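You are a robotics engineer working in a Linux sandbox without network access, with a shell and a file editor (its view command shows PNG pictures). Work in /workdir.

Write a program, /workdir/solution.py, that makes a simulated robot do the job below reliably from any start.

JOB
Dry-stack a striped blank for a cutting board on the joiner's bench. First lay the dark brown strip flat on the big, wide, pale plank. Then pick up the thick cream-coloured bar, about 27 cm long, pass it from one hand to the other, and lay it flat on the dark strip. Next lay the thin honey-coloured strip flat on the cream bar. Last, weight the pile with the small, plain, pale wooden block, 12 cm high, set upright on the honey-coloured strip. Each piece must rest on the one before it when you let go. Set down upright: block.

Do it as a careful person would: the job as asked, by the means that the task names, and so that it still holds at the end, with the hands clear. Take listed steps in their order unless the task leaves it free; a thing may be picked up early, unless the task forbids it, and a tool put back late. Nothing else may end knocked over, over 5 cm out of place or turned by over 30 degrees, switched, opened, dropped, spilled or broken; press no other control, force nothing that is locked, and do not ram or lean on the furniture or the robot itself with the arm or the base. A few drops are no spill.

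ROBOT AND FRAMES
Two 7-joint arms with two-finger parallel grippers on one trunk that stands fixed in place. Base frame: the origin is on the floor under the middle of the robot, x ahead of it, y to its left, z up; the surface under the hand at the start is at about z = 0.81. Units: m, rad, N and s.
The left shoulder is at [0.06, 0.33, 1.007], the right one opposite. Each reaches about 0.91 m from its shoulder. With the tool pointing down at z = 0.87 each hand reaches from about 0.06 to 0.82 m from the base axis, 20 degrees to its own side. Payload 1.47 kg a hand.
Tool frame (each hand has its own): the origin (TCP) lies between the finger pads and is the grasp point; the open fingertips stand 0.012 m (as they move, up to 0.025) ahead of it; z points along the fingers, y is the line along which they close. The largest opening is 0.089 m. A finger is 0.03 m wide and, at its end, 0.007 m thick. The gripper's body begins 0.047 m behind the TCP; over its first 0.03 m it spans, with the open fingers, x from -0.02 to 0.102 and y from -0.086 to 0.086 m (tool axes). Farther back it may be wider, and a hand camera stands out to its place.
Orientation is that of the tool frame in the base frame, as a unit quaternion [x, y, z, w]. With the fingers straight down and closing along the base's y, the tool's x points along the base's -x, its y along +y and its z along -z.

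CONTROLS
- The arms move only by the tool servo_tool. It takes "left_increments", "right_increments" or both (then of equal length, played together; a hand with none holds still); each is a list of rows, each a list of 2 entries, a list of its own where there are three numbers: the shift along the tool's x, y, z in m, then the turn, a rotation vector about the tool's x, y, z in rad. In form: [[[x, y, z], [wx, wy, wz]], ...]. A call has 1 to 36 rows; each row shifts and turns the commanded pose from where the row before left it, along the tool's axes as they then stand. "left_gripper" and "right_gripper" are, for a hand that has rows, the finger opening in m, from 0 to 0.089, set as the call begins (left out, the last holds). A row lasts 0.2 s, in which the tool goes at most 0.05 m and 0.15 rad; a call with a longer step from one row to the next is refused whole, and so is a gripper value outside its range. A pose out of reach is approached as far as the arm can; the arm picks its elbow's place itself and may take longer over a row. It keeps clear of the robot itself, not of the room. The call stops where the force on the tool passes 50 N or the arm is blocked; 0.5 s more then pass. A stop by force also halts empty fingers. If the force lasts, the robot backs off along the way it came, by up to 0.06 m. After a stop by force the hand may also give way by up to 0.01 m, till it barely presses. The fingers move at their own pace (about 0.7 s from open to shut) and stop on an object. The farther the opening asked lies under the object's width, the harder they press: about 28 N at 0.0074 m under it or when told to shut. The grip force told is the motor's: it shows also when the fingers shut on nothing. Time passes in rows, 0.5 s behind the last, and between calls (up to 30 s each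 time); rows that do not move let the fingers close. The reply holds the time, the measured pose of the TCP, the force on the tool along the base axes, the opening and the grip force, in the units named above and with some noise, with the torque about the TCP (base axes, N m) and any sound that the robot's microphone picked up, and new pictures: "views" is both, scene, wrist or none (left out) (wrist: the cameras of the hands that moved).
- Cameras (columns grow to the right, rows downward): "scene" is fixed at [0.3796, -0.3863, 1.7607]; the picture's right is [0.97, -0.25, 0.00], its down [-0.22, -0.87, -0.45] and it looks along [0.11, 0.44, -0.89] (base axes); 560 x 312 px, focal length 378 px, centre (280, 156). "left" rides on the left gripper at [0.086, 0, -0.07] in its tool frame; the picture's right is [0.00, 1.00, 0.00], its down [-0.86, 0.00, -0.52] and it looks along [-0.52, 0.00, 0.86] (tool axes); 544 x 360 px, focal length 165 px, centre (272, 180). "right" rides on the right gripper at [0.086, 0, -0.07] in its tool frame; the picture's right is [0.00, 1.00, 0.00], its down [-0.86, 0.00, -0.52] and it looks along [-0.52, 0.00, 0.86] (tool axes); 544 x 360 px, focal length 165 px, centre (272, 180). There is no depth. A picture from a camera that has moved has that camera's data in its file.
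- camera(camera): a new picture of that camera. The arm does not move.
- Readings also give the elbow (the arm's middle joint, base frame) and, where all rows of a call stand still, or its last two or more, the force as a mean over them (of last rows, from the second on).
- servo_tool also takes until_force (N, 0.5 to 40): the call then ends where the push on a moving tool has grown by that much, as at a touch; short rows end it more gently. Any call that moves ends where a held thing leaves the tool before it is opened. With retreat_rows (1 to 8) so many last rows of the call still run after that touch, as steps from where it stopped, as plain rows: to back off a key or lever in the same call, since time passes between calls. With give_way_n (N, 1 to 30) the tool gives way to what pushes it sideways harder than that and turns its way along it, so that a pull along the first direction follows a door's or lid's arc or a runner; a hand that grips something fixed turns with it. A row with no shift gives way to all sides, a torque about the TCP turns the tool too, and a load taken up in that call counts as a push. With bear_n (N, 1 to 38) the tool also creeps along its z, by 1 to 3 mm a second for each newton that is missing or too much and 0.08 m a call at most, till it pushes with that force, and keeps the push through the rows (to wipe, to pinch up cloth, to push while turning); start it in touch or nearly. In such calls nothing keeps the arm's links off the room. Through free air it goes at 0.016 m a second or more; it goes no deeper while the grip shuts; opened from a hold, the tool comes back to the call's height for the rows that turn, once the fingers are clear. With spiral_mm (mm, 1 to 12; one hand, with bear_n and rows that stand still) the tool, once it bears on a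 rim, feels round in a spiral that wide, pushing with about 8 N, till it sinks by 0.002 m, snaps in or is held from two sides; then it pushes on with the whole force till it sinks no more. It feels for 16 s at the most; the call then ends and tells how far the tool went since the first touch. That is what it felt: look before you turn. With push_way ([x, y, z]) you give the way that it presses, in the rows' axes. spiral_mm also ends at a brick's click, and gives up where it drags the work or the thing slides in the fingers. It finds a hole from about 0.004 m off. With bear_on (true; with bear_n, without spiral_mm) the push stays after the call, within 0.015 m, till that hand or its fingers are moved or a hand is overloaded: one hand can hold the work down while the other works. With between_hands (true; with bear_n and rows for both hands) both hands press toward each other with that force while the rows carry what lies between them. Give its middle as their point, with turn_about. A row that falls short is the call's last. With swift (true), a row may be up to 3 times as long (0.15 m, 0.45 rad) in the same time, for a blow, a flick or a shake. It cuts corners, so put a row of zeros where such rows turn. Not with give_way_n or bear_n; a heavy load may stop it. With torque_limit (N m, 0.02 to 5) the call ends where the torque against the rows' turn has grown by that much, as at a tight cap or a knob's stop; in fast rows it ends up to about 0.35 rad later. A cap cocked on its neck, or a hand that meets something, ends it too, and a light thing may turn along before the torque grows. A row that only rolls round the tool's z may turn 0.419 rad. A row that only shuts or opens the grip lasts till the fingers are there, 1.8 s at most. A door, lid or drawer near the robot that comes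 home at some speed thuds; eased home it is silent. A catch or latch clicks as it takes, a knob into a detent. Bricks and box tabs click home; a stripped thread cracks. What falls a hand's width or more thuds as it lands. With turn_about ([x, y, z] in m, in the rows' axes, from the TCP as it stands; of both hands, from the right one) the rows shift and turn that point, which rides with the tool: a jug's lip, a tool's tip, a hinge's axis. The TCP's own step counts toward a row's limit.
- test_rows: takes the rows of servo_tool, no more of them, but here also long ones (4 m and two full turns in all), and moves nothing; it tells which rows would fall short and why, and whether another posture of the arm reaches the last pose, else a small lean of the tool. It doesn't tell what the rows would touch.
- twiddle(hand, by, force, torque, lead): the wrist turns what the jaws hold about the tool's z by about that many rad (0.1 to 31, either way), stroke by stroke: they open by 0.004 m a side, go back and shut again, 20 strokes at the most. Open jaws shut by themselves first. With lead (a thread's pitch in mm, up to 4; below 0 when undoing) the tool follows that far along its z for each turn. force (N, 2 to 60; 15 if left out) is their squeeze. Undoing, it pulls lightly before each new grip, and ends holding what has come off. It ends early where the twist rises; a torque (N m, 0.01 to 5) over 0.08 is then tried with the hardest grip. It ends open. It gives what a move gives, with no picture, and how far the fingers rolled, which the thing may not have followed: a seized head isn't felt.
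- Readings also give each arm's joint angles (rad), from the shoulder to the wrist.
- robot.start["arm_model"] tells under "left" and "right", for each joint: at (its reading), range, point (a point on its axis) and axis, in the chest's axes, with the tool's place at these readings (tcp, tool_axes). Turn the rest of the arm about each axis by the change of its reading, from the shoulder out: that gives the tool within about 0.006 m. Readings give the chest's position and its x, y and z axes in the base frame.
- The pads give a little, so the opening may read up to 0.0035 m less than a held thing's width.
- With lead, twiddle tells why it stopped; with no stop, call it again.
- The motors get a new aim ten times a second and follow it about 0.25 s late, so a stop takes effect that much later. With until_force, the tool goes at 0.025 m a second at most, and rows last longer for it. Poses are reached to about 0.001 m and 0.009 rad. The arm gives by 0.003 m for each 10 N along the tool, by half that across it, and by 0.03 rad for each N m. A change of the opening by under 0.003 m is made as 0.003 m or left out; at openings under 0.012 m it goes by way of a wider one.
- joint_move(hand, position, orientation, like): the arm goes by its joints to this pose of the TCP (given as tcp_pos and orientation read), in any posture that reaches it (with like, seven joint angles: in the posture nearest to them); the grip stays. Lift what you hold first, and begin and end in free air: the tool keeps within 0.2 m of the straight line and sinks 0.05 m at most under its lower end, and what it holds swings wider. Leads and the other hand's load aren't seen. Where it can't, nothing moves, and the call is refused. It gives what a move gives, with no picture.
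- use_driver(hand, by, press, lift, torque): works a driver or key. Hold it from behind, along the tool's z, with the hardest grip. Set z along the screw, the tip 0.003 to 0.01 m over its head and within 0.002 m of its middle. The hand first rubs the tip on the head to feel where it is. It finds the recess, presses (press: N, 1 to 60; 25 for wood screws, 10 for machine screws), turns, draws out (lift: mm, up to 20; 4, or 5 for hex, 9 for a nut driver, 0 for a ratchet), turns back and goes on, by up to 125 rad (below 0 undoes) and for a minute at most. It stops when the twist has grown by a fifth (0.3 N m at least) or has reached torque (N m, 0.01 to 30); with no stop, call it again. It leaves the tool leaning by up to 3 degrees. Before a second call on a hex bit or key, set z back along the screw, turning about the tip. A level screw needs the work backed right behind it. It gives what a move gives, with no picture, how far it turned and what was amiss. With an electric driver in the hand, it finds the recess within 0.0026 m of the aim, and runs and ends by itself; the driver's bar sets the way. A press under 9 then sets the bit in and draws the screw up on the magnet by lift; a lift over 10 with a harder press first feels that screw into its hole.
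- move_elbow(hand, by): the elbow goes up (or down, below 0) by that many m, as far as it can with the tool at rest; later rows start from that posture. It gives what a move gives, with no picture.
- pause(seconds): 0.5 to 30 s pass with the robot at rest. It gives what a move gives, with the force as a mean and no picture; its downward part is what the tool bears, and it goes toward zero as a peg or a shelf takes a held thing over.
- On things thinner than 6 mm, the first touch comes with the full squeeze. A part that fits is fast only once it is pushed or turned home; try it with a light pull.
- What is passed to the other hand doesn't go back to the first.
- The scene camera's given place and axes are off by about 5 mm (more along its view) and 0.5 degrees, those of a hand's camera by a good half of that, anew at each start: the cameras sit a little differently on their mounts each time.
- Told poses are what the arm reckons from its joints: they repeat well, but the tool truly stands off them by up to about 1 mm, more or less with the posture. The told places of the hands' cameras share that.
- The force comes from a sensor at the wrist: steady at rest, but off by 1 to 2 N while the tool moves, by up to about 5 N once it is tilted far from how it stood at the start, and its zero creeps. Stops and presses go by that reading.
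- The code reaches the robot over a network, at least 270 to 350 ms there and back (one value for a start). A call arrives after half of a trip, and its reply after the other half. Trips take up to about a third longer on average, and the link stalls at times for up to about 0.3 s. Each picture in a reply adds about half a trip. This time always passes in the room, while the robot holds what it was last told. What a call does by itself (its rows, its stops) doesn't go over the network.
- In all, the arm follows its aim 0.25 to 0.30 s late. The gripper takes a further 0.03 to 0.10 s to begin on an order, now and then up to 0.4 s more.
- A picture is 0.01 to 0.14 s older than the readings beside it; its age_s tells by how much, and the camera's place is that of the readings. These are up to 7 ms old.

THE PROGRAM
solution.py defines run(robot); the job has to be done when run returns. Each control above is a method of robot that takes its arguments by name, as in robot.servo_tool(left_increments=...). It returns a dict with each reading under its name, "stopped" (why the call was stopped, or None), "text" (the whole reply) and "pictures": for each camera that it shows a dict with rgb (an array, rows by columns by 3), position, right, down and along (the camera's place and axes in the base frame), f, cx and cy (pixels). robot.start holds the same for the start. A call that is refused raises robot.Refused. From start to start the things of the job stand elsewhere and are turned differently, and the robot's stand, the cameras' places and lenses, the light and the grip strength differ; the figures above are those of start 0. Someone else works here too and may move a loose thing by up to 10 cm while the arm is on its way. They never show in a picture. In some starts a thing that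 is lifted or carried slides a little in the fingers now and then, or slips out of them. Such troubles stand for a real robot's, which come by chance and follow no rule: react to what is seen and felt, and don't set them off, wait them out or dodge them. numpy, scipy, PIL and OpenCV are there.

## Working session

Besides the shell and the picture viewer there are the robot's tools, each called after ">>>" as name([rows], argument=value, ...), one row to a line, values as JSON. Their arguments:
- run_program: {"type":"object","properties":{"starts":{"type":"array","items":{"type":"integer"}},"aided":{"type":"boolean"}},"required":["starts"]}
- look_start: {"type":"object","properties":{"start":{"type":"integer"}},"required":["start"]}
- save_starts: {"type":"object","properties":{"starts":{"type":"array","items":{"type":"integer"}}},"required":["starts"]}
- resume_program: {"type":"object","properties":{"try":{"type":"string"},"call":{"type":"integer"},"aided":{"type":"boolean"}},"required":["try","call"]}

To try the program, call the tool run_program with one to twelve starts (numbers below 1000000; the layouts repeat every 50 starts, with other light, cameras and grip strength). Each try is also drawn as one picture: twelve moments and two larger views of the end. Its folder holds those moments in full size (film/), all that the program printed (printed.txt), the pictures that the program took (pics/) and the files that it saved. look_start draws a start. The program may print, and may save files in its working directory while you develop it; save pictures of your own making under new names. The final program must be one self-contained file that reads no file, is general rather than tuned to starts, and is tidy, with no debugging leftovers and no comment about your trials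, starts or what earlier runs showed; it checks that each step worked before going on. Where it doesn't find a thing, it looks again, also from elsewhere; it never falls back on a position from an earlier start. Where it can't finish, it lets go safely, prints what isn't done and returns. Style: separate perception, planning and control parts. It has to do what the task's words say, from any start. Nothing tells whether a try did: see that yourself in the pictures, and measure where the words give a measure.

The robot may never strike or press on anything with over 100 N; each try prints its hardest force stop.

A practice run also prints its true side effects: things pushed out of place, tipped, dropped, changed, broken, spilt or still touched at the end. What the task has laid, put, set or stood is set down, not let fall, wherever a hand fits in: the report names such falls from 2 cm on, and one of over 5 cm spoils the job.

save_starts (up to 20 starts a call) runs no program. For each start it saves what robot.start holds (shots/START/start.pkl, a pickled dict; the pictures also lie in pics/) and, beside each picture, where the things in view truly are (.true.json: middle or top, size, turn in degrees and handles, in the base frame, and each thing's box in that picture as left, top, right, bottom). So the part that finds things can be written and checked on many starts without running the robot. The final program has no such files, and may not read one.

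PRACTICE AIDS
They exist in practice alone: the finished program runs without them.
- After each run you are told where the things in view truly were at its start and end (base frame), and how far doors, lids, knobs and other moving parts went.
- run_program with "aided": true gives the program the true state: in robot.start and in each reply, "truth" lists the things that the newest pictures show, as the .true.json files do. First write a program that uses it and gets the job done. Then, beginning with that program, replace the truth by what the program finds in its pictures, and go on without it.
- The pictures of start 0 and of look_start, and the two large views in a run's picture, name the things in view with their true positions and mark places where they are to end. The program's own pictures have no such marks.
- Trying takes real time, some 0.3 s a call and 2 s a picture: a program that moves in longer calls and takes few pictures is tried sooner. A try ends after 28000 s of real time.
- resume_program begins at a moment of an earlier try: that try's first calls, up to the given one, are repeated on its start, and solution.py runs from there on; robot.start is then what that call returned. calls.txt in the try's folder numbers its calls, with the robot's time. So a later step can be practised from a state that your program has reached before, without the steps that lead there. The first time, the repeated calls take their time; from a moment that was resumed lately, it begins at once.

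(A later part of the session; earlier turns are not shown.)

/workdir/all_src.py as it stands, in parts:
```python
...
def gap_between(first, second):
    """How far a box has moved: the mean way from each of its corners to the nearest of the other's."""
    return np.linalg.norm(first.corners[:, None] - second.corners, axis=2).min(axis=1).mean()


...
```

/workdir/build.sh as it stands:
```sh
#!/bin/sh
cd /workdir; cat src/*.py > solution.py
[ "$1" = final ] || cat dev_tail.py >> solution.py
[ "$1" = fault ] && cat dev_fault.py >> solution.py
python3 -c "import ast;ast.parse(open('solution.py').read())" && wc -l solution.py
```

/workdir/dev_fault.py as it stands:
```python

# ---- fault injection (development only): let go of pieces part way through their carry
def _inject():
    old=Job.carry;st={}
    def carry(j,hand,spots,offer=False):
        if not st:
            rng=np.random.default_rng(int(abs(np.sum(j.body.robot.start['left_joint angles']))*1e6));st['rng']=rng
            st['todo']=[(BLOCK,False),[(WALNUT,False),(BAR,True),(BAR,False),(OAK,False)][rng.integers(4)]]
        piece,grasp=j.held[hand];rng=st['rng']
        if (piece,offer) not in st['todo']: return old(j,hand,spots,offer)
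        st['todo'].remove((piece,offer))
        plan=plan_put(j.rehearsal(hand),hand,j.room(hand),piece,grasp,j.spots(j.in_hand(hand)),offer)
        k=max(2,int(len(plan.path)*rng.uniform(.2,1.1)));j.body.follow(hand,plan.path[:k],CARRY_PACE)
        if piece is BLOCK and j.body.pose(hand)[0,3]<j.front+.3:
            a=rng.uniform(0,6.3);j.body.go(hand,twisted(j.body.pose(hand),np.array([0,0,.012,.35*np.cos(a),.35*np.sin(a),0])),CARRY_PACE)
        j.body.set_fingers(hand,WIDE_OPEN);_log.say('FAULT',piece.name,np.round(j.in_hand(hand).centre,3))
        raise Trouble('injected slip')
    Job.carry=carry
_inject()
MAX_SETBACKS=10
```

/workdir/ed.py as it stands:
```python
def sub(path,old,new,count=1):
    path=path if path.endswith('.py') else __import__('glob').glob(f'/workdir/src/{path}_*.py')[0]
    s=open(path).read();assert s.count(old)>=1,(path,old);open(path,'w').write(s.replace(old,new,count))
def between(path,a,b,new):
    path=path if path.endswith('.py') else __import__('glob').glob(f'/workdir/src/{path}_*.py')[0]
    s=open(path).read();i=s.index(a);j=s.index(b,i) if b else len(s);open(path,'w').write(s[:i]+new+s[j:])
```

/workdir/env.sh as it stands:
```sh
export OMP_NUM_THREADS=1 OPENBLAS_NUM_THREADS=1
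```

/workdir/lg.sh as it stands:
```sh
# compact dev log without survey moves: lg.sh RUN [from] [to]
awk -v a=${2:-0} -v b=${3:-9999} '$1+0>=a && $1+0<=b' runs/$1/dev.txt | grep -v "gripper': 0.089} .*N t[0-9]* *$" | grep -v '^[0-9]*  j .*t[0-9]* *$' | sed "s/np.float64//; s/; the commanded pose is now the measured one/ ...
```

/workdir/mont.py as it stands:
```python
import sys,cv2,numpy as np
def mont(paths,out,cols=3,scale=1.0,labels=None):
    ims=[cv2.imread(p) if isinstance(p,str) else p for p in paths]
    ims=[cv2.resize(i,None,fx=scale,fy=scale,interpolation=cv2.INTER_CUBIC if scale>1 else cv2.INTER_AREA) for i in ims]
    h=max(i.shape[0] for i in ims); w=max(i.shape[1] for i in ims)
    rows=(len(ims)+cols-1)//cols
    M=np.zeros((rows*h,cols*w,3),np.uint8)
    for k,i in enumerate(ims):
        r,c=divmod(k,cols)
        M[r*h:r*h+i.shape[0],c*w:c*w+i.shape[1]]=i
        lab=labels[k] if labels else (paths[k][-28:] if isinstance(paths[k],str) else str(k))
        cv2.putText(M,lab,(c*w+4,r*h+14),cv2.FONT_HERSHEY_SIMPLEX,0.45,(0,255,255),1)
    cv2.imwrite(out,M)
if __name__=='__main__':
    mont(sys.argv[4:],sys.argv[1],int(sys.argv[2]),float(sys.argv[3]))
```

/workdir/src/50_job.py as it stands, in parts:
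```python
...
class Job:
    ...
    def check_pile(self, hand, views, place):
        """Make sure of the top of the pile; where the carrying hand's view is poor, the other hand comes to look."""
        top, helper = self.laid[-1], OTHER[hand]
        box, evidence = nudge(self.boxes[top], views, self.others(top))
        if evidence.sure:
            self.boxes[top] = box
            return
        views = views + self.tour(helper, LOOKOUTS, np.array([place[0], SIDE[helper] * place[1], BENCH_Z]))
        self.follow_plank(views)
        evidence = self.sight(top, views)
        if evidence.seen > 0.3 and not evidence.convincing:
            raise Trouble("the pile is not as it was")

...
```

>>> run_program(starts=[201,214,215,216,218,219,220,221,223,224,225,226], aided=true)

```text
start 201: the program ran to its end; ended at 887 s after 394 calls; force stops 0; side effects: none; picture: runs/019_start201/film.png
truly, at the start (base frame, m): walnut strip middle [0.48, -0.138, 0.817], turned 0.0 degrees; maple plank middle [0.46, 0.242, 0.82], turned -91.0 degrees; maple offcut middle [0.48, -0.238, 0.821], turned 0.0 degrees; oak strip middle [0.675, -0.076, 0.817], turned 91.0 degrees; beech block middle [0.734, 0.11, 0.87], turned 25.0 degrees; joiner mallet middle [0.524, -0.354, 0.875], turned -90.0 degrees; bench holdfast middle [0.526, -0.428, 0.879], turned -90.0 degrees; pliers middle [0.813, -0.23, 0.878], turned -82.0 degrees
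truly, at the end (base frame, m): walnut strip middle [0.459, 0.18, 0.837], turned 89.0 degrees; maple plank middle [0.46, 0.242, 0.82], turned -91.0 degrees; maple offcut middle [0.46, 0.178, 0.855], turned 89.0 degrees; oak strip middle [0.46, 0.176, 0.873], turned 89.0 degrees; beech block middle [0.462, 0.176, 0.94], turned -1.0 degrees; belt sander middle [0.527, 0.668, 0.912], turned -90.0 degrees; bench holdfast middle [0.526, -0.428, 0.879], turned -90.0 degrees; joiner mallet middle [0.524, -0.354, 0.875], turned -90.0 degrees; wood shaving middle [0.485, 0.79, 0.839], turned 12.0 degrees; wood shaving middle [0.502, 0.814, 0.848], turned -171.0 degrees; dowel jig middle [0.66, 0.537, 0.875], turned -85.0 degrees; wood shaving middle [0.465, 0.807, 0.819], turned -117.0 degrees; wood shaving middle [0.482, 0.825, 0.828], turned 141.0 degrees; wood shaving middle [0.522, 0.839, 0.85], turned 66.0 degrees; aluminium track middle [0.7, 0.78, 1.175], turned -90.0 degrees; wood shaving middle [0.466, 0.842, 0.819], turned -2.0 degrees
Laying the dark strip.
Setback: the right hand was stopped: stopped in row 7 (right hand): the held thing left the tool; the commanded pose is now the measured one.
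Laying the dark strip.
Laying the cream bar.
Laying the honey strip.
Setback: the left hand was stopped: stopped in row 7 (left hand): the held thing left the tool; the commanded pose is now the measured one.
Laying the honey strip.
Setback: the right hand was stopped: stopped in row 7 (right hand): the held thing left the tool; the commanded pose is now the measured one.
Laying the honey strip.
Setback: the left hand was stopped: stopped in row 7 (left hand): the held thing left the tool; the commanded pose is now the measured one.
Laying the honey strip.
Laying the block.
Setback: the left hand was stopped: stopped in row 6 (left hand): the held thing left the tool; the commanded pose is now the measured one.
Laying the block.
The blank is stacked and weighted.

start 214: the program ran to its end; ended at 617 s after 266 calls; force stops 0; side effects: none; picture: runs/019_start214/film.png
truly, at the start (base frame, m): walnut strip middle [0.492, -0.16, 0.817], turned 0.0 degrees; maple plank middle [0.472, 0.22, 0.82], turned -91.0 degrees; maple offcut middle [0.525, -0.267, 0.821], turned 169.0 degrees; oak strip middle [0.702, -0.11, 0.817], turned -90.0 degrees; beech block middle [0.669, 0.081, 0.87], turned 10.0 degrees; joiner mallet middle [0.536, -0.376, 0.875], turned -90.0 degrees; bench holdfast middle [0.538, -0.45, 0.879], turned -90.0 degrees; long pine plank middle [0.77, 0.25, 1.202], turned -90.0 degrees
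truly, at the end (base frame, m): walnut strip middle [0.471, 0.181, 0.837], turned 89.0 degrees; maple plank middle [0.472, 0.22, 0.82], turned -91.0 degrees; maple offcut middle [0.471, 0.18, 0.855], turned -91.0 degrees; oak strip middle [0.471, 0.18, 0.873], turned -91.0 degrees; belt sander middle [0.477, 0.718, 0.912], turned -90.0 degrees; joiner mallet middle [0.536, -0.376, 0.875], turned -90.0 degrees; bench holdfast middle [0.538, -0.45, 0.879], turned -90.0 degrees; dowel jig middle [0.672, 0.515, 0.875], turned -85.0 degrees; aluminium track middle [0.65, 0.83, 1.175], turned -90.0 degrees; long padauk plank middle [0.73, 0.45, 1.235], turned -90.0 degrees; wood shaving middle [0.485, 0.859, 0.848], turned -70.0 degrees; wood shaving middle [0.416, 0.892, 0.819], turned -2.0 degrees
Laying the dark strip.
Laying the cream bar.
Setback: the right hand was stopped: stopped in row 6 (right hand): the held thing left the tool; the commanded pose is now the measured one.
Laying the cream bar.
Setback: the cream bar is no longer under the hand.
Laying the cream bar.
Laying the honey strip.
Setback: the right hand was stopped: stopped in row 7 (right hand): the held thing left the tool; the commanded pose is now the measured one.
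Laying the honey strip.
Laying the block.
The blank is stacked and weighted.

start 215: the program ran to its end; ended at 351 s after 142 calls; force stops 0; side effects: none; picture: runs/019_start215/film.png
truly, at the start (base frame, m): walnut strip middle [0.482, -0.11, 0.817], turned 0.0 degrees; maple plank middle [0.462, 0.27, 0.82], turned -91.0 degrees; maple offcut middle [0.482, -0.21, 0.821], turned 0.0 degrees; oak strip middle [0.692, -0.06, 0.817], turned -90.0 degrees; beech block middle [0.627, 0.219, 0.87], turned -58.0 degrees; joiner mallet middle [0.526, -0.326, 0.875], turned -90.0 degrees; bench holdfast middle [0.528, -0.4, 0.879], turned -90.0 degrees; pliers middle [0.815, -0.202, 0.878], turned -82.0 degrees; long pine plank middle [0.77, 0.3, 1.202], turned -90.0 degrees
truly, at the end (base frame, m): walnut strip middle [0.462, 0.181, 0.837], turned 89.0 degrees; maple plank middle [0.462, 0.27, 0.82], turned -91.0 degrees; maple offcut middle [0.462, 0.182, 0.855], turned 90.0 degrees; oak strip middle [0.462, 0.179, 0.873], turned -91.0 degrees; beech block middle [0.462, 0.176, 0.94], turned -1.0 degrees; bench holdfast middle [0.528, -0.4, 0.879], turned -90.0 degrees; belt sander middle [0.477, 0.768, 0.912], turned -90.0 degrees; joiner mallet middle [0.526, -0.326, 0.875], turned -90.0 degrees; dowel jig middle [0.662, 0.565, 0.875], turned -85.0 degrees; long padauk plank middle [0.73, 0.5, 1.235], turned -90.0 degrees; aluminium track middle [0.65, 0.88, 1.175], turned -90.0 degrees
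Laying the dark strip.
Laying the cream bar.
Laying the honey strip.
Laying the block.
The blank is stacked and weighted.

start 216: the program ran to its end; ended at 350 s after 146 calls; force stops 0; side effects: none; picture: runs/019_start216/film.png
truly, at the start (base frame, m): walnut strip middle [0.459, -0.163, 0.817], turned 6.0 degrees; maple plank middle [0.406, 0.237, 0.82], turned -101.0 degrees; maple offcut middle [0.469, -0.26, 0.821], turned 0.0 degrees; oak strip middle [0.746, -0.065, 0.817], turned 17.0 degrees; beech block middle [0.657, 0.112, 0.87], turned -50.0 degrees; joiner mallet middle [0.513, -0.376, 0.875], turned -90.0 degrees; bench holdfast middle [0.515, -0.45, 0.879], turned -90.0 degrees; long pine plank middle [0.77, 0.25, 1.202], turned -90.0 degrees
truly, at the end (base frame, m): walnut strip middle [0.396, 0.18, 0.837], turned 79.0 degrees; maple plank middle [0.406, 0.237, 0.82], turned -101.0 degrees; maple offcut middle [0.396, 0.18, 0.855], turned 80.0 degrees; oak strip middle [0.396, 0.181, 0.873], turned 80.0 degrees; beech block middle [0.397, 0.181, 0.94], turned -10.0 degrees; belt sander middle [0.477, 0.718, 0.912], turned -90.0 degrees; belt sander switch middle [0.42, 0.771, 0.894], turned to -0.0 degrees (shut 0.0, open 50.0); joiner mallet middle [0.513, -0.376, 0.875], turned -90.0 degrees; bench holdfast middle [0.515, -0.45, 0.879], turned -90.0 degrees; belt sander rear roller middle [0.39, 0.761, 0.838], turned to 0.0 degrees (shut 0.0, open 360.0); dowel jig middle [0.649, 0.515, 0.875], turned -85.0 degrees; wood shaving middle [0.416, 0.821, 0.82], turned 171.0 degrees; belt sander front roller middle [0.59, 0.761, 0.838], turned to 0.0 degrees (shut 0.0, open 360.0); aluminium track middle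 [0.65, 0.83, 1.175], turned -90.0 degrees; wood shaving middle [0.452, 0.864, 0.848], turned -171.0 degrees; long padauk plank middle [0.73, 0.45, 1.235], turned -90.0 degrees
truly, parts that move: belt sander switch turns from 0 (shut) to 50 (open) degrees: -0 at the start, -0 to -0 on the way, -0 at the end; belt sander rear roller turns from 0 (shut) to 360 (open) degrees: 0 at the start, 0 to 0 on the way, 0 at the end; belt sander front roller turns from 0 (shut) to 360 (open) degrees: 0 at the start, 0 to 0 on the way, 0 at the end
Laying the dark strip.
Laying the cream bar.
Laying the honey strip.
Laying the block.
The blank is stacked and weighted.

start 218: the program ran to its end; ended at 355 s after 148 calls; force stops 0; side effects: none; picture: runs/019_start218/film.png
truly, at the start (base frame, m): walnut strip middle [0.443, -0.16, 0.817], turned 0.0 degrees; maple plank middle [0.423, 0.22, 0.82], turned -91.0 degrees; maple offcut middle [0.451, -0.267, 0.821], turned -6.0 degrees; oak strip middle [0.651, -0.002, 0.817], turned 129.0 degrees; beech block middle [0.657, 0.162, 0.87], turned -147.0 degrees; ear muffs middle [0.663, 0.32, 0.878], turned -75.0 degrees; joiner mallet middle [0.488, -0.376, 0.875], turned -90.0 degrees; long pine plank middle [0.82, 0.25, 1.202], turned -90.0 degrees; dowel jig middle [0.623, 0.515, 0.875], turned -85.0 degrees; bench holdfast middle [0.489, -0.45, 0.879], turned -90.0 degrees
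truly, at the end (base frame, m): walnut strip middle [0.424, 0.178, 0.837], turned 89.0 degrees; maple plank middle [0.423, 0.22, 0.82], turned -91.0 degrees; maple offcut middle [0.424, 0.176, 0.855], turned 89.0 degrees; oak strip middle [0.425, 0.175, 0.873], turned -91.0 degrees; beech block middle [0.426, 0.178, 0.94], turned 179.0 degrees; joiner mallet middle [0.488, -0.376, 0.875], turned -90.0 degrees; bench holdfast middle [0.489, -0.45, 0.879], turned -90.0 degrees; belt sander middle [0.527, 0.718, 0.912], turned -90.0 degrees; dowel jig middle [0.623, 0.515, 0.875], turned -85.0 degrees; wood shaving middle [0.481, 0.875, 0.828], turned 141.0 degrees; aluminium track middle [0.7, 0.83, 1.175], turned -90.0 degrees; wood shaving middle [0.522, 0.889, 0.85], turned 66.0 degrees; wood shaving middle [0.466, 0.893, 0.819], turned -2.0 degrees
Laying the dark strip.
Laying the cream bar.
Laying the honey strip.
Laying the block.
The blank is stacked and weighted.

start 219: the program ran to its end; ended at 420 s after 180 calls; force stops 0; side effects: none; picture: runs/019_start219/film.png
truly, at the start (base frame, m): walnut strip middle [0.43, -0.116, 0.817], turned 0.0 degrees; maple plank middle [0.41, 0.264, 0.82], turned -91.0 degrees; maple offcut middle [0.43, -0.216, 0.821], turned 0.0 degrees; oak strip middle [0.64, -0.066, 0.817], turned -90.0 degrees; beech block middle [0.611, 0.099, 0.87], turned -89.0 degrees; joiner mallet middle [0.474, -0.332, 0.875], turned -90.0 degrees; bench holdfast middle [0.476, -0.406, 0.879], turned -90.0 degrees; ear muffs middle [0.65, 0.364, 0.878], turned -75.0 degrees; long pine plank middle [0.77, 0.25, 1.202], turned -90.0 degrees
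truly, at the end (base frame, m): walnut strip middle [0.408, 0.18, 0.837], turned -91.0 degrees; maple plank middle [0.41, 0.264, 0.82], turned -91.0 degrees; maple offcut middle [0.409, 0.183, 0.855], turned 90.0 degrees; beech block middle [0.411, 0.184, 0.94], turned 1.0 degrees; bench holdfast middle [0.476, -0.406, 0.879], turned -90.0 degrees; belt sander middle [0.477, 0.718, 0.912], turned -90.0 degrees; joiner mallet middle [0.474, -0.332, 0.875], turned -90.0 degrees; dowel jig middle [0.61, 0.559, 0.875], turned -85.0 degrees; aluminium track middle [0.65, 0.83, 1.175], turned -90.0 degrees; long padauk plank middle [0.73, 0.45, 1.235], turned -90.0 degrees; wood shaving middle [0.485, 0.859, 0.848], turned -70.0 degrees; ear muffs middle [0.65, 0.364, 0.878], turned -75.0 degrees; wood shaving middle [0.416, 0.892, 0.819], turned -2.0 degrees
Laying the dark strip.
Setback: the dark strip is no longer under the hand.
Laying the dark strip.
Laying the cream bar.
Laying the honey strip.
Laying the block.
The blank is stacked and weighted.

start 220: the program ran to its end; ended at 361 s after 148 calls; force stops 0; side effects: none; picture: runs/019_start220/film.png
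truly, at the start (base frame, m): walnut strip middle [0.48, -0.128, 0.817], turned 0.0 degrees; maple plank middle [0.425, 0.268, 0.82], turned 87.0 degrees; maple offcut middle [0.48, -0.228, 0.821], turned 0.0 degrees; oak strip middle [0.729, 0.036, 0.817], turned 93.0 degrees; beech block middle [0.627, 0.018, 0.87], turned 109.0 degrees; joiner mallet middle [0.524, -0.344, 0.875], turned -90.0 degrees; bench holdfast middle [0.526, -0.418, 0.879], turned -90.0 degrees; pliers middle [0.813, -0.22, 0.878], turned -82.0 degrees; screw carton middle [0.82, -0.238, 0.84], turned -94.0 degrees
truly, at the end (base frame, m): walnut strip middle [0.42, 0.179, 0.837], turned -93.0 degrees; maple plank middle [0.425, 0.268, 0.82], turned 87.0 degrees; maple offcut middle [0.42, 0.177, 0.855], turned 88.0 degrees; oak strip middle [0.421, 0.179, 0.873], turned 88.0 degrees; beech block middle [0.42, 0.179, 0.94], turned 178.0 degrees; belt sander switch middle [0.47, 0.771, 0.894], turned to -0.0 degrees (shut 0.0, open 50.0); belt sander middle [0.527, 0.718, 0.912], turned -90.0 degrees; bench holdfast middle [0.526, -0.418, 0.879], turned -90.0 degrees; joiner mallet middle [0.524, -0.344, 0.875], turned -90.0 degrees; dowel jig middle [0.66, 0.547, 0.875], turned -85.0 degrees; wood shaving middle [0.482, 0.875, 0.828], turned 141.0 degrees; belt sander front roller middle [0.64, 0.761, 0.838], turned to 0.0 degrees (shut 0.0, open 360.0); aluminium track middle [0.7, 0.83, 1.175], turned -90.0 degrees
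truly, parts that move: belt sander switch turns from 0 (shut) to 50 (open) degrees: -0 at the start, -0 to -0 on the way, -0 at the end; belt sander front roller turns from 0 (shut) to 360 (open) degrees: 0 at the start, 0 to 0 on the way, 0 at the end
Laying the dark strip.
Laying the cream bar.
Laying the honey strip.
Laying the block.
The blank is stacked and weighted.

start 221: the program ran to its end; ended at 572 s after 232 calls; force stops 0; side effects: none; picture: runs/019_start221/film.png
truly, at the start (base frame, m): walnut strip middle [0.529, -0.16, 0.817], turned 0.0 degrees; maple plank middle [0.509, 0.22, 0.82], turned -91.0 degrees; maple offcut middle [0.529, -0.26, 0.821], turned 0.0 degrees; oak strip middle [0.776, -0.066, 0.817], turned -15.0 degrees; beech block middle [0.731, 0.097, 0.87], turned 130.0 degrees
truly, at the end (base frame, m): walnut strip middle [0.51, 0.187, 0.837], turned 89.0 degrees; maple plank middle [0.509, 0.22, 0.82], turned -91.0 degrees; maple offcut middle [0.51, 0.184, 0.855], turned 90.0 degrees; oak strip middle [0.511, 0.182, 0.873], turned 89.0 degrees; beech block middle [0.512, 0.185, 0.94], turned 179.0 degrees; belt sander middle [0.527, 0.718, 0.912], turned -90.0 degrees; bench holdfast middle [0.575, -0.45, 0.879], turned -90.0 degrees; joiner mallet middle [0.574, -0.376, 0.875], turned -90.0 degrees; dowel jig middle [0.709, 0.515, 0.875], turned -85.0 degrees; wood shaving middle [0.481, 0.875, 0.828], turned 141.0 degrees; aluminium track middle [0.7, 0.83, 1.175], turned -90.0 degrees
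Laying the dark strip.
Setback: the right hand was stopped: stopped in row 5 (right hand): the held thing left the tool; the commanded pose is now the measured one.
Laying the dark strip.
Laying the cream bar.
Laying the honey strip.
Setback: the right hand was stopped: stopped in row 7 (right hand): the held thing left the tool; the commanded pose is now the measured one.
Laying the honey strip.
Laying the block.
The blank is stacked and weighted.

start 223: the program ran to its end; ended at 340 s after 148 calls; force stops 0; side effects: none; picture: runs/019_start223/film.png
truly, at the start (base frame, m): walnut strip middle [0.43, -0.122, 0.817], turned 0.0 degrees; maple plank middle [0.41, 0.258, 0.82], turned -91.0 degrees; maple offcut middle [0.43, -0.222, 0.821], turned 0.0 degrees; oak strip middle [0.674, -0.017, 0.817], turned -178.0 degrees; beech block middle [0.648, 0.124, 0.87], turned 178.0 degrees; joiner mallet middle [0.475, -0.338, 0.875], turned -90.0 degrees; bench holdfast middle [0.476, -0.412, 0.879], turned -90.0 degrees; long pine plank middle [0.77, 0.25, 1.202], turned -90.0 degrees
truly, at the end (base frame, m): walnut strip middle [0.409, 0.183, 0.837], turned -91.0 degrees; maple plank middle [0.41, 0.258, 0.82], turned -91.0 degrees; maple offcut middle [0.409, 0.184, 0.855], turned 89.0 degrees; oak strip middle [0.41, 0.184, 0.873], turned -90.0 degrees; beech block middle [0.411, 0.184, 0.94], turned 179.0 degrees; bench holdfast middle [0.476, -0.412, 0.879], turned -90.0 degrees; belt sander middle [0.477, 0.718, 0.912], turned -90.0 degrees; joiner mallet middle [0.475, -0.338, 0.875], turned -90.0 degrees; dowel jig middle [0.61, 0.553, 0.875], turned -85.0 degrees; aluminium track middle [0.65, 0.83, 1.175],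 turned -90.0 degrees; long padauk plank middle [0.73, 0.45, 1.235], turned -90.0 degrees; wood shaving middle [0.485, 0.859, 0.848], turned -70.0 degrees; ear muffs middle [0.65, 0.358, 0.878], turned -75.0 degrees
Laying the dark strip.
Laying the cream bar.
Laying the honey strip.
Laying the block.
The blank is stacked and weighted.

start 224: the program ran to its end; ended at 601 s after 273 calls; force stops 0; side effects: none; picture: runs/019_start224/film.png
truly, at the start (base frame, m): walnut strip middle [0.43, -0.127, 0.817], turned 0.0 degrees; maple plank middle [0.418, 0.303, 0.82], turned 89.0 degrees; maple offcut middle [0.418, -0.234, 0.821], turned 170.0 degrees; oak strip middle [0.688, -0.051, 0.817], turned 175.0 degrees; beech block middle [0.707, 0.061, 0.87], turned -138.0 degrees; joiner mallet middle [0.474, -0.343, 0.875], turned -90.0 degrees; bench holdfast middle [0.476, -0.417, 0.879], turned -90.0 degrees; long pine plank middle [0.77, 0.25, 1.202], turned -90.0 degrees
truly, at the end (base frame, m): walnut strip middle [0.416, 0.185, 0.837], turned -91.0 degrees; maple plank middle [0.418, 0.303, 0.82], turned 89.0 degrees; maple offcut middle [0.416, 0.183, 0.855], turned -91.0 degrees; oak strip middle [0.416, 0.182, 0.873], turned -91.0 degrees; beech block middle [0.417, 0.182, 0.94], turned 179.0 degrees; bench holdfast middle [0.476, -0.417, 0.879], turned -90.0 degrees; joiner mallet middle [0.474, -0.343, 0.875], turned -90.0 degrees; belt sander middle [0.477, 0.718, 0.912], turned -90.0 degrees; dowel jig middle [0.61, 0.548, 0.875], turned -85.0 degrees; aluminium track middle [0.65, 0.83, 1.175], turned -90.0 degrees; long padauk plank middle [0.73, 0.45, 1.235], turned -90.0 degrees; wood shaving middle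 [0.485, 0.859, 0.848], turned -70.0 degrees; ear muffs middle [0.65, 0.353, 0.878], turned -75.0 degrees; wood shaving middle [0.507, 0.874, 0.839], turned -126.0 degrees; wood shaving middle [0.416, 0.892, 0.819], turned -2.0 degrees
Laying the dark strip.
Laying the cream bar.
Setback: the cream bar is no longer under the hand.
Laying the cream bar.
Setback: the right hand was stopped: stopped in row 1 (right hand): the held thing left the tool; the commanded pose is now the measured one.
Laying the cream bar.
Laying the honey strip.
Setback: the right hand was stopped: stopped in row 5 (right hand): the held thing left the tool; the commanded pose is now the measured one.
Laying the honey strip.
Laying the block.
The blank is stacked and weighted.

start 225: the program ran to its end; ended at 370 s after 147 calls; force stops 0; side effects: none; picture: runs/019_start225/film.png
truly, at the start (base frame, m): walnut strip middle [0.439, -0.118, 0.817], turned 170.0 degrees; maple plank middle [0.386, 0.308, 0.82], turned -90.0 degrees; maple offcut middle [0.502, -0.251, 0.821], turned -7.0 degrees; oak strip middle [0.689, -0.137, 0.817], turned -92.0 degrees; beech block middle [0.78, -0.07, 0.87], turned 5.0 degrees; joiner mallet middle [0.537, -0.376, 0.875], turned -90.0 degrees; bench holdfast middle [0.539, -0.45, 0.879], turned -90.0 degrees; long pine plank middle [0.77, 0.25, 1.202], turned -90.0 degrees; ear muffs middle [0.713, 0.32, 0.878], turned -75.0 degrees
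truly, at the end (base frame, m): walnut strip middle [0.387, 0.191, 0.837], turned -90.0 degrees; maple plank middle [0.386, 0.308, 0.82], turned -90.0 degrees; maple offcut middle [0.388, 0.193, 0.855], turned 91.0 degrees; oak strip middle [0.379, 0.193, 0.873], turned -90.0 degrees; beech block middle [0.38, 0.192, 0.94], turned 90.0 degrees; belt sander middle [0.477, 0.718, 0.912], turned -90.0 degrees; joiner mallet middle [0.537, -0.376, 0.875], turned -90.0 degrees; bench holdfast middle [0.539, -0.45, 0.879], turned -90.0 degrees; dowel jig middle [0.673, 0.515, 0.875], turned -85.0 degrees; aluminium track middle [0.65, 0.83, 1.175], turned -90.0 degrees; long padauk plank middle [0.73, 0.45, 1.235], turned -90.0 degrees; wood shaving middle [0.485, 0.859, 0.848], turned -70.0 degrees; wood shaving middle [0.416, 0.892, 0.819], turned -2.0 degrees
Laying the dark strip.
Laying the cream bar.
Laying the honey strip.
Laying the block.
The blank is stacked and weighted.

start 226: the program ran to its end; ended at 369 s after 149 calls; force stops 0; side effects: none; picture: runs/019_start226/film.png
truly, at the start (base frame, m): walnut strip middle [0.48, -0.178, 0.817], turned 0.0 degrees; maple plank middle [0.46, 0.202, 0.82], turned -91.0 degrees; maple offcut middle [0.456, -0.283, 0.821], turned -5.0 degrees; oak strip middle [0.839, -0.067, 0.817], turned 179.0 degrees; beech block middle [0.753, 0.058, 0.87], turned -177.0 degrees; joiner mallet middle [0.525, -0.394, 0.875], turned -90.0 degrees
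truly, at the end (base frame, m): walnut strip middle [0.456, 0.175, 0.837], turned -91.0 degrees; maple plank middle [0.46, 0.202, 0.82], turned -91.0 degrees; maple offcut middle [0.456, 0.177, 0.855], turned 88.0 degrees; oak strip middle [0.456, 0.177, 0.873], turned -92.0 degrees; beech block middle [0.456, 0.177, 0.94], turned 178.0 degrees; belt sander middle [0.527, 0.668, 0.912], turned -90.0 degrees; joiner mallet middle [0.525, -0.394, 0.875], turned -90.0 degrees; bench holdfast middle [0.526, -0.468, 0.879], turned -90.0 degrees; wood shaving middle [0.484, 0.79, 0.839], turned 12.0 degrees; wood shaving middle [0.502, 0.814, 0.848], turned -171.0 degrees; wood shaving middle [0.465, 0.807, 0.819], turned -117.0 degrees; dowel jig middle [0.66, 0.497, 0.875], turned -85.0 degrees; wood shaving middle [0.481, 0.825, 0.828], turned 141.0 degrees; wood shaving middle [0.522, 0.839, 0.85], turned 66.0 degrees; aluminium track middle [0.7, 0.78, 1.175], turned -90.0 degrees; wood shaving middle [0.466, 0.843, 0.819], turned -2.0 degrees
Laying the dark strip.
Laying the cream bar.
Laying the honey strip.
Laying the block.
The blank is stacked and weighted.
```

```bash
cd /workdir && . ./env.sh; cat ends.py; python3 ends.py 019_start214 019_start219 019_start225 019_start201; sh lg.sh 019_start225 92 150
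```

```text
"""Montage of the last pictures that the runs took."""
import sys,glob,cv2
from mont import mont
T=[];N=[]
for run in sys.argv[1:]:
    f=sorted(glob.glob(f'runs/{run}/pics/*.png'),key=lambda s:int(s.split('/')[-1].split('_')[0]))
    for p in f[-3:-1]: T.append(cv2.imread(p));N.append(run[4:]+' '+p.split('/')[-1][:-4])
mont(T,'v/a.png',4,0.9,labels=N)
94 relocate plank 3v moved 0.8 err(-0.5 2.6 0.0 | 0.2) e0.68 t0.93 s0.90 =0.68 [0.2s]
94 relocate cream bar 3v moved 2.8 err(0.5 2.1 0.0 | -0.1) e0.43 t0.96 s1.00 =0.43 [0.2s]
94 ## Laying the honey strip.
94 plan_pick honey strip right 5.0 w50+34 off+20 lean34 camU [14.3s]
94 plan_pick honey strip left 5.0 None [0.7s]
95 . r 24 [ 0.273 -0.214 0.947] F [-0.1 0.3 -0.3] op 0.0883 0N t248 
96 . r 24 [ 0.69 -0.151 0.891] F [-0.3 0.2 -0.6] op 0.0883 0N t254 
97 relocate honey strip 1v moved 2.4 err(-0.2 -1.6 0.0 | 0.0) e0.55 t0.76 s0.79 =0.55 [0.1s]
98 . r 1 {g: 0.084} [ 0.689 -0.151 0.891] F [-0.5 0.4 -0.4] op 0.0837 0N t256 
99 . r 3 [ 0.688 -0.149 0.885] F [-0.4 0.2 -0.2] op 0.0837 0N t258 
100 nudge honey strip moved 0.1 err(-0.2 -1.6 0.0 | 0.0) e0.55 t0.73 s0.79 =0.55 [0.0s]
101 . r 3 [ 0.688 -0.146 0.88 ] F [-0.6 0.3 -0.1] op 0.0837 0N t260 
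102 . r 15 {'until_force': 5.0} [ 0.689 -0.118 0.84 ] F [-0.3 0.2 -0.1] op 0.0837 0N t264 
103 . r 1 {g: 0.035} [ 0.689 -0.119 0.84 ] F [-0.2 0.9 0.3] op 0.0499 27N t265 
104 . r 7 [ 0.689 -0.119 0.866] F [-0.3 0.3 -1.6] op 0.0499 27N t268 
105 check_grip right err(0.0 0.3 -0.5 | -0.2) tilt 0.2/0 e0.45 t0.52 s0.47 =0.36 [0.3s]
105 plan_put 0.7 [0.3s]
106 . r 19 [0.47 0.216 0.925] F [-0.3 0.3 -1.3] op 0.0499 26N t274 
108 check_grip right err(-0.4 1.3 -1.0 | -0.2) tilt 0.1/0 e0.58 t0.55 s0.48 =0.49 [0.5s]
108 nudge cream bar moved 10.6 err(-10.1 1.9 0.0 | -0.6) e0.53 t0.90 s0.39 =0.47 [0.0s]
109 . r 10 [0.378 0.211 0.914] F [-0.2 0.5 -1.4] op 0.0499 27N t278 
110 check_grip right err(-1.8 1.7 -0.3 | -0.3) tilt 0.5/0 e0.55 t0.59 s0.47 =0.48 [0.3s]
111 . r 3 [0.378 0.211 0.913] F [-0.3 0.3 -1.2] op 0.0499 27N t281 
112 . r 27 {'until_force': 5.0} [0.378 0.211 0.896] F [-0.5 0.5 0.5] op 0.0499 27N t285 stopped in row 20 (right hand): TOUCH; the commanded pose now lies on the row's line, as far along as 
113 . r 1 {g: 0.084} [0.378 0.211 0.896] F [-0.3 0.2 0. ] op 0.0843 0N t287 
114 . r 8 [0.378 0.177 0.945] F [-0.4 0.5 -0.1] op 0.0843 0N t290 
119 relocate plank 3v moved 0.5 err(-0.7 3.1 0.0 | 0.2) e0.68 t0.92 s0.73 =0.68 [0.3s]
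119 relocate honey strip 3v moved 3.6 err(0.3 -1.2 0.0 | 0.2) e0.60 t0.81 s0.82 =0.60 [0.2s]
119 ## Laying the block.
119 plan_pick block right 4.2 w70+19 off+0 lean54 camU [4.1s]
119 plan_pick block left 3.0 w70+19 off+0 lean54 camT [1.3s]
120 . l 24 [ 0.683 -0.077 0.97 ] F [ 1.3 -0.4 1.4] op 0.0883 0N t312 
121 relocate block 1v moved 1.4 err(0.5 -0.0 0.0 | 0.6) e0.52 t0.93 s1.00 =0.52 [0.1s]
123 . l 8 [ 0.733 -0.075 0.93 ] F [ 1.2 -0.5 1.7] op 0.0883 0N t316 
124 nudge block moved 0.1 err(0.5 0.0 0.0 | 0.6) e0.55 t0.94 s1.00 =0.55 [0.0s]
125 . l 3 [ 0.737 -0.074 0.929] F [ 1.1 -0.8 1. ] op 0.0883 0N t318 
126 . l 15 {'until_force': 5.0} [ 0.778 -0.07 0.899] F [ 1.3 -0.4 1.6] op 0.0883 0N t322 
127 . l 1 {g: 0.05500000000000001} [ 0.778 -0.07 0.899] F [ 1.5 -0.9 2.1] op 0.0701 27N t324 
128 . l 7 [ 0.778 -0.07 0.925] F [ 1.3 -0.5 -0.8] op 0.0701 27N t326 
129 check_grip left err(0.9 -0.1 -0.1 | 0.9) tilt 0.2/0 e0.62 t0.61 s0.53 =0.56 [0.3s]
129 plan_put 1.3 [0.3s]
130 . l 19 [0.459 0.19 0.999] F [ 0.3 -1. -1.3] op 0.0701 27N t332 
132 check_grip left err(1.3 1.8 -0.5 | 0.2) tilt 0.2/0 e0.38 t0.72 s0.53 =0.38 [0.4s]
132 nudge honey strip moved 1.6 err(-0.4 -0.9 0.0 | -0.6) e0.42 t0.43 s0.30 =0.25 [0.0s]
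134 plan_travel 28.1 [0.8s]
136 relocate plank 3v moved 1.6 err(0.1 3.6 0.0 | -0.0) e0.63 t0.91 s0.99 =0.63 [0.2s]
136 relocate honey strip 3v moved 2.8 err(0.8 1.6 0.0 | 0.3) e0.57 t0.90 s1.00 =0.57 [0.2s]
137 . l 9 [0.379 0.192 0.988] F [ 0.6 -1.1 -1.2] op 0.0701 27N t347 
138 check_grip left err(0.8 1.1 0.0 | -0.1) tilt 0.3/1 e0.49 t0.70 s0.53 =0.48 [0.3s]
139 . l 3 [0.38 0.191 0.988] F [ 0.1 -0.9 -1.1] op 0.0701 27N t349 
140 . l 27 {'until_force': 5.0} [0.38 0.19 0.969] F [ 0. -0.5 1.3] op 0.0701 26N t354 stopped in row 20 (left hand): TOUCH; the commanded pose now lies on the row's line, as far along as the
142 . l 13 [0.382 0.094 1.041] F [ 0.4 -1. 1.1] op 0.0883 0N t359 
147 relocate plank 3v moved 2.1 err(-0.1 3.3 0.0 | 0.3) e0.66 t0.86 s0.77 =0.66 [0.2s]
147 relocate block 3v moved 0.7 err(0.9 1.4 0.0 | 0.3) e0.52 t0.89 s1.00 =0.52 [0.1s]
147 ## The blank is stacked and weighted.
147 cpu 104
```

View /workdir/v/a.png

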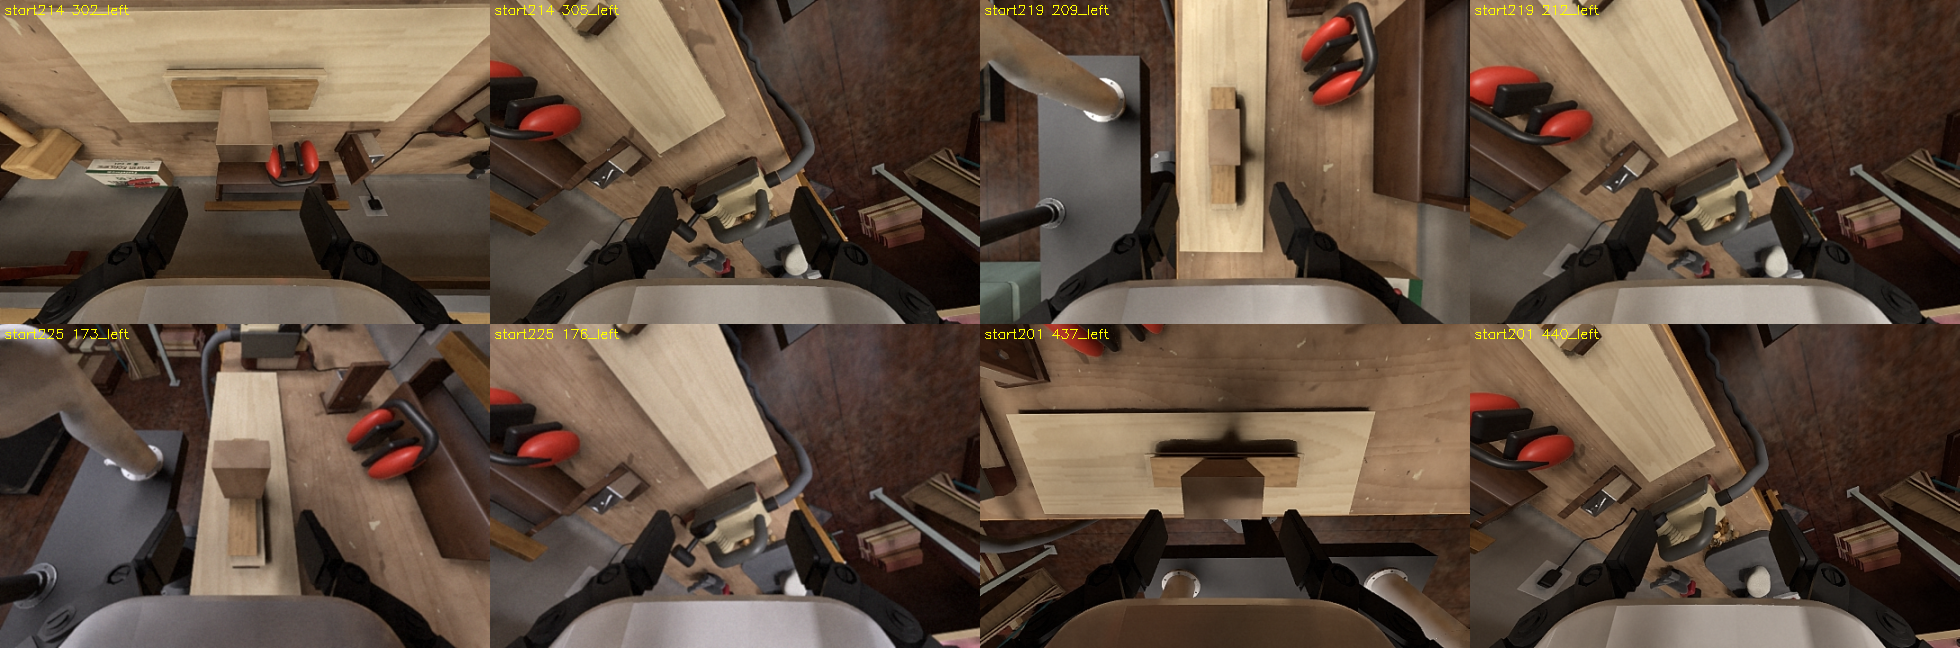

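```bash
cd /workdir && grep -h -B1 " nudge " runs/01[5-9]*/dev.txt | grep -A1 check_grip | grep " nudge " | awk '{for(i=1;i<=NF;i++) if($i=="moved") print $(i+1), $0}' | sort -n -r | head -20;  grep -h -B1 " nudge " runs/01[5-9]*/dev.txt | grep -A1 check_grip | grep -c " nudge "; echo; grep -h " nudge " runs/01[5-9]*/dev.txt | awk '{for(i=1;i<=NF;i++) if($i=="moved") print $(i+1), $0}' | sort -n -r | head -30
```

```text
10.6 108 nudge cream bar moved 10.6 err(-10.1 1.9 0.0 | -0.6) tilt 0.0/0 e0.53 t0.90 s0.39 =0.47 [0.0s]
7.2 41 nudge plank moved 7.2 err(-2.8 -1.4 0.0 | -0.8) tilt 0.0/0 e0.55 t0.93 s0.51 =0.55 [0.1s]
6.3 148 nudge cream bar moved 6.3 err(-6.1 0.4 0.0 | 2.5) tilt 0.0/0 e0.32 t0.91 s0.41 =0.29 [0.0s]
5.9 85 nudge plank moved 5.9 err(-6.1 -0.7 0.0 | 0.8) tilt 0.0/0 e0.54 t0.88 s0.25 =0.40 [0.0s]
5.4 41 nudge plank moved 5.4 err(-3.3 0.1 0.0 | -1.0) tilt 0.0/0 e0.53 t0.87 s0.52 =0.53 [0.0s]
5.1 165 nudge dark strip moved 5.1 err(-2.9 -0.9 0.0 | 0.2) tilt 0.0/0 e0.78 t0.70 s0.28 =0.61 [0.0s]
4.7 41 nudge plank moved 4.7 err(-3.7 -0.4 0.0 | -0.3) tilt 0.0/0 e0.62 t0.92 s0.53 =0.62 [0.0s]
4.6 41 nudge plank moved 4.6 err(-2.9 0.1 0.0 | -0.3) tilt 0.0/0 e0.62 t0.83 s0.58 =0.62 [0.0s]
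4.2 396 nudge honey strip moved 4.2 err(-2.5 -2.1 0.0 | 0.6) tilt 0.0/0 e0.60 t0.46 s0.21 =0.32 [0.0s]
4.0 124 nudge plank moved 4.0 err(-1.3 0.8 0.0 | -0.6) tilt 0.0/0 e0.57 t0.96 s0.53 =0.57 [0.0s]
3.2 41 nudge plank moved 3.2 err(-2.2 0.4 0.0 | 0.1) tilt 0.0/0 e0.63 t0.95 s0.49 =0.62 [0.0s]
3.2 41 nudge plank moved 3.2 err(-1.6 -0.5 0.0 | -0.2) tilt 0.0/0 e0.65 t0.94 s0.50 =0.65 [0.1s]
3.2 314 nudge cream bar moved 3.2 err(3.1 -1.3 0.0 | 0.8) tilt 0.0/0 e0.30 t0.88 s0.41 =0.27 [0.0s]
3.2 124 nudge dark strip moved 3.2 err(1.5 1.9 0.0 | -0.7) tilt 0.0/0 e0.61 t0.72 s0.50 =0.61 [0.0s]
3.1 83 nudge plank moved 3.1 err(-1.7 -0.2 0.0 | 0.1) tilt 0.0/0 e0.67 t0.92 s0.46 =0.64 [0.0s]
3.1 41 nudge plank moved 3.1 err(-2.9 -0.1 0.0 | -0.4) tilt 0.0/0 e0.59 t0.89 s0.47 =0.57 [0.0s]
3.1 331 nudge dark strip moved 3.1 err(5.3 -1.2 0.0 | -0.4) tilt 0.0/0 e0.52 t0.57 s0.46 =0.44 [0.0s]
2.9 41 nudge plank moved 2.9 err(2.6 -2.0 0.0 | 0.1) tilt 0.0/0 e0.41 t0.77 s0.47 =0.40 [0.0s]
2.9 41 nudge plank moved 2.9 err(-2.2 -0.2 0.0 | -0.4) tilt 0.0/0 e0.72 t0.93 s0.51 =0.72 [0.1s]
2.8 83 nudge plank moved 2.8 err(-2.3 1.5 0.0 | -0.4) tilt 0.0/0 e0.66 t0.89 s0.54 =0.66 [0.0s]
210

10.6 108 nudge cream bar moved 10.6 err(-10.1 1.9 0.0 | -0.6) tilt 0.0/0 e0.53 t0.90 s0.39 =0.47 [0.0s]
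7.2 41 nudge plank moved 7.2 err(-2.8 -1.4 0.0 | -0.8) tilt 0.0/0 e0.55 t0.93 s0.51 =0.55 [0.1s]
6.3 148 nudge cream bar moved 6.3 err(-6.1 0.4 0.0 | 2.5) tilt 0.0/0 e0.32 t0.91 s0.41 =0.29 [0.0s]
5.9 85 nudge plank moved 5.9 err(-6.1 -0.7 0.0 | 0.8) tilt 0.0/0 e0.54 t0.88 s0.25 =0.40 [0.0s]
5.4 41 nudge plank moved 5.4 err(-3.3 0.1 0.0 | -1.0) tilt 0.0/0 e0.53 t0.87 s0.52 =0.53 [0.0s]
5.1 165 nudge dark strip moved 5.1 err(-2.9 -0.9 0.0 | 0.2) tilt 0.0/0 e0.78 t0.70 s0.28 =0.61 [0.0s]
4.7 41 nudge plank moved 4.7 err(-3.7 -0.4 0.0 | -0.3) tilt 0.0/0 e0.62 t0.92 s0.53 =0.62 [0.0s]
4.6 41 nudge plank moved 4.6 err(-2.9 0.1 0.0 | -0.3) tilt 0.0/0 e0.62 t0.83 s0.58 =0.62 [0.0s]
4.2 396 nudge honey strip moved 4.2 err(-2.5 -2.1 0.0 | 0.6) tilt 0.0/0 e0.60 t0.46 s0.21 =0.32 [0.0s]
4.0 124 nudge plank moved 4.0 err(-1.3 0.8 0.0 | -0.6) tilt 0.0/0 e0.57 t0.96 s0.53 =0.57 [0.0s]
3.2 41 nudge plank moved 3.2 err(-2.2 0.4 0.0 | 0.1) tilt 0.0/0 e0.63 t0.95 s0.49 =0.62 [0.0s]
3.2 41 nudge plank moved 3.2 err(-1.6 -0.5 0.0 | -0.2) tilt 0.0/0 e0.65 t0.94 s0.50 =0.65 [0.1s]
3.2 314 nudge cream bar moved 3.2 err(3.1 -1.3 0.0 | 0.8) tilt 0.0/0 e0.30 t0.88 s0.41 =0.27 [0.0s]
3.2 124 nudge dark strip moved 3.2 err(1.5 1.9 0.0 | -0.7) tilt 0.0/0 e0.61 t0.72 s0.50 =0.61 [0.0s]
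3.1 83 nudge plank moved 3.1 err(-1.7 -0.2 0.0 | 0.1) tilt 0.0/0 e0.67 t0.92 s0.46 =0.64 [0.0s]
3.1 41 nudge plank moved 3.1 err(-2.9 -0.1 0.0 | -0.4) tilt 0.0/0 e0.59 t0.89 s0.47 =0.57 [0.0s]
3.1 331 nudge dark strip moved 3.1 err(5.3 -1.2 0.0 | -0.4) tilt 0.0/0 e0.52 t0.57 s0.46 =0.44 [0.0s]
3.1 101 nudge cream bar moved 3.1 err(-65.4 25.4 0.0 | -1.1) tilt 0.0/0 e0.11 t0.42 s1.00 =0.08 [0.0s]
2.9 41 nudge plank moved 2.9 err(2.6 -2.0 0.0 | 0.1) tilt 0.0/0 e0.41 t0.77 s0.47 =0.40 [0.0s]
2.9 41 nudge plank moved 2.9 err(-2.2 -0.2 0.0 | -0.4) tilt 0.0/0 e0.72 t0.93 s0.51 =0.72 [0.1s]
2.8 83 nudge plank moved 2.8 err(-2.3 1.5 0.0 | -0.4) tilt 0.0/0 e0.66 t0.89 s0.54 =0.66 [0.0s]
2.8 83 nudge dark strip moved 2.8 err(-0.8 -0.6 0.0 | 1.0) tilt 0.0/0 e0.77 t0.61 s0.27 =0.54 [0.0s]
2.8 258 nudge dark strip moved 2.8 err(44.6 5.2 0.0 | -14.3) tilt 0.0/0 e0.13 t0.16 s0.47 =0.06 [0.0s]
2.7 83 nudge plank moved 2.7 err(-1.1 0.2 0.0 | -0.4) tilt 0.0/0 e0.70 t0.93 s0.43 =0.65 [0.0s]
2.6 125 nudge plank moved 2.6 err(-1.4 -0.4 0.0 | 0.0) tilt 0.0/0 e0.71 t0.91 s0.51 =0.71 [0.0s]
2.6 100 nudge cream bar moved 2.6 err(33.4 -53.2 0.0 | -0.5) tilt 0.0/0 e0.06 t0.07 s1.00 =0.02 [0.0s]
2.4 41 nudge plank moved 2.4 err(-1.9 -0.1 0.0 | -0.3) tilt 0.0/0 e0.72 t0.95 s0.48 =0.71 [0.1s]
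2.3 81 nudge plank moved 2.3 err(4.1 -1.2 0.0 | 0.1) tilt 0.0/0 e0.69 t0.96 s0.53 =0.69 [0.0s]
2.3 41 nudge plank moved 2.3 err(-1.3 0.3 0.0 | 0.1) tilt 0.0/0 e0.67 t0.93 s0.57 =0.67 [0.0s]
2.3 127 nudge dark strip moved 2.3 err(0.3 -0.2 0.0 | 0.5) tilt 0.0/0 e0.78 t0.64 s0.26 =0.56 [0.0s]
```

```bash
cd /workdir && python3 - <<'E'
from ed import *
sub('50','''        if evidence.sure:
            self.boxes[top] = box
            return
''','''        if evidence.sure and gap_between(box, self.boxes[top]) < 0.005:
            return
''')
E
./build.sh; for r in 201 214 224 221; do echo == $r; grep -E "TRUTH|##|find_fallen" runs/019_start$r/dev.txt | cut -c1-150; done
```

```text
1841 solution.py
== 201
28 ## Laying the dark strip.
37 ## Setback: the right hand was stopped: stopped in row 7 (right hand): the held thing left the tool; the commanded pose is now the measured one.
69 ## Laying the dark strip.
93 ## Laying the cream bar.
135 ## Laying the honey strip.
144 ## Setback: the left hand was stopped: stopped in row 7 (left hand): the held thing left the tool; the commanded pose is now the measured one.
176 ## Laying the honey strip.
188 ## Setback: the right hand was stopped: stopped in row 7 (right hand): the held thing left the tool; the commanded pose is now the measured one.
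220 ## Laying the honey strip.
229 ## Setback: the left hand was stopped: stopped in row 7 (left hand): the held thing left the tool; the commanded pose is now the measured one.
261 ## Laying the honey strip.
266 TRUTH honey strip [0.646, -0.004, 0.817] 94.0 -> [0.623, -0.096, 0.817] 93.0 0
267 TRUTH honey strip [0.623, -0.096, 0.817] 93.0 -> [0.62, -0.1, 0.817] 93.0 0
321 ## Laying the block.
332 ## Setback: the left hand was stopped: stopped in row 6 (left hand): the held thing left the tool; the commanded pose is now the measured one.
364 ## Laying the block.
394 ## The blank is stacked and weighted.
== 214
28 ## Laying the dark strip.
52 ## Laying the cream bar.
63 ## Setback: the right hand was stopped: stopped in row 6 (right hand): the held thing left the tool; the commanded pose is now the measured one.
95 ## Laying the cream bar.
99 TRUTH cream bar [0.526, -0.251, 0.821] 176.0 -> [0.493, -0.2, 0.821] 176.0 0
101 ## Setback: the cream bar is no longer under the hand.
133 ## Laying the cream bar.
175 ## Laying the honey strip.
186 ## Setback: the right hand was stopped: stopped in row 7 (right hand): the held thing left the tool; the commanded pose is now the measured one.
218 ## Laying the honey strip.
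242 ## Laying the block.
266 ## The blank is stacked and weighted.
== 224
28 ## Laying the dark strip.
52 ## Laying the cream bar.
56 TRUTH cream bar [0.418, -0.234, 0.821] 170.0 -> [0.49, -0.216, 0.821] 173.0 0
58 ## Setback: the cream bar is no longer under the hand.
90 ## Laying the cream bar.
101 ## Setback: the right hand was stopped: stopped in row 1 (right hand): the held thing left the tool; the commanded pose is now the measured one.
133 ## Laying the cream bar.
175 ## Laying the honey strip.
186 ## Setback: the right hand was stopped: stopped in row 5 (right hand): the held thing left the tool; the commanded pose is now the measured one.
218 ## Laying the honey strip.
243 ## Laying the block.
273 ## The blank is stacked and weighted.
== 221
28 ## Laying the dark strip.
39 ## Setback: the right hand was stopped: stopped in row 5 (right hand): the held thing left the tool; the commanded pose is now the measured one.
71 find_fallen dark strip err(1.0 -0.4 0.0 | -0.3) tilt 0.0/0 e0.49 t0.84 s1.00 =0.49 [12.6s]
71 ## Laying the dark strip.
96 ## Laying the cream bar.
138 ## Laying the honey strip.
147 ## Setback: the right hand was stopped: stopped in row 7 (right hand): the held thing left the tool; the commanded pose is now the measured one.
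179 ## Laying the honey strip.
204 ## Laying the block.
232 ## The blank is stacked and weighted.
```

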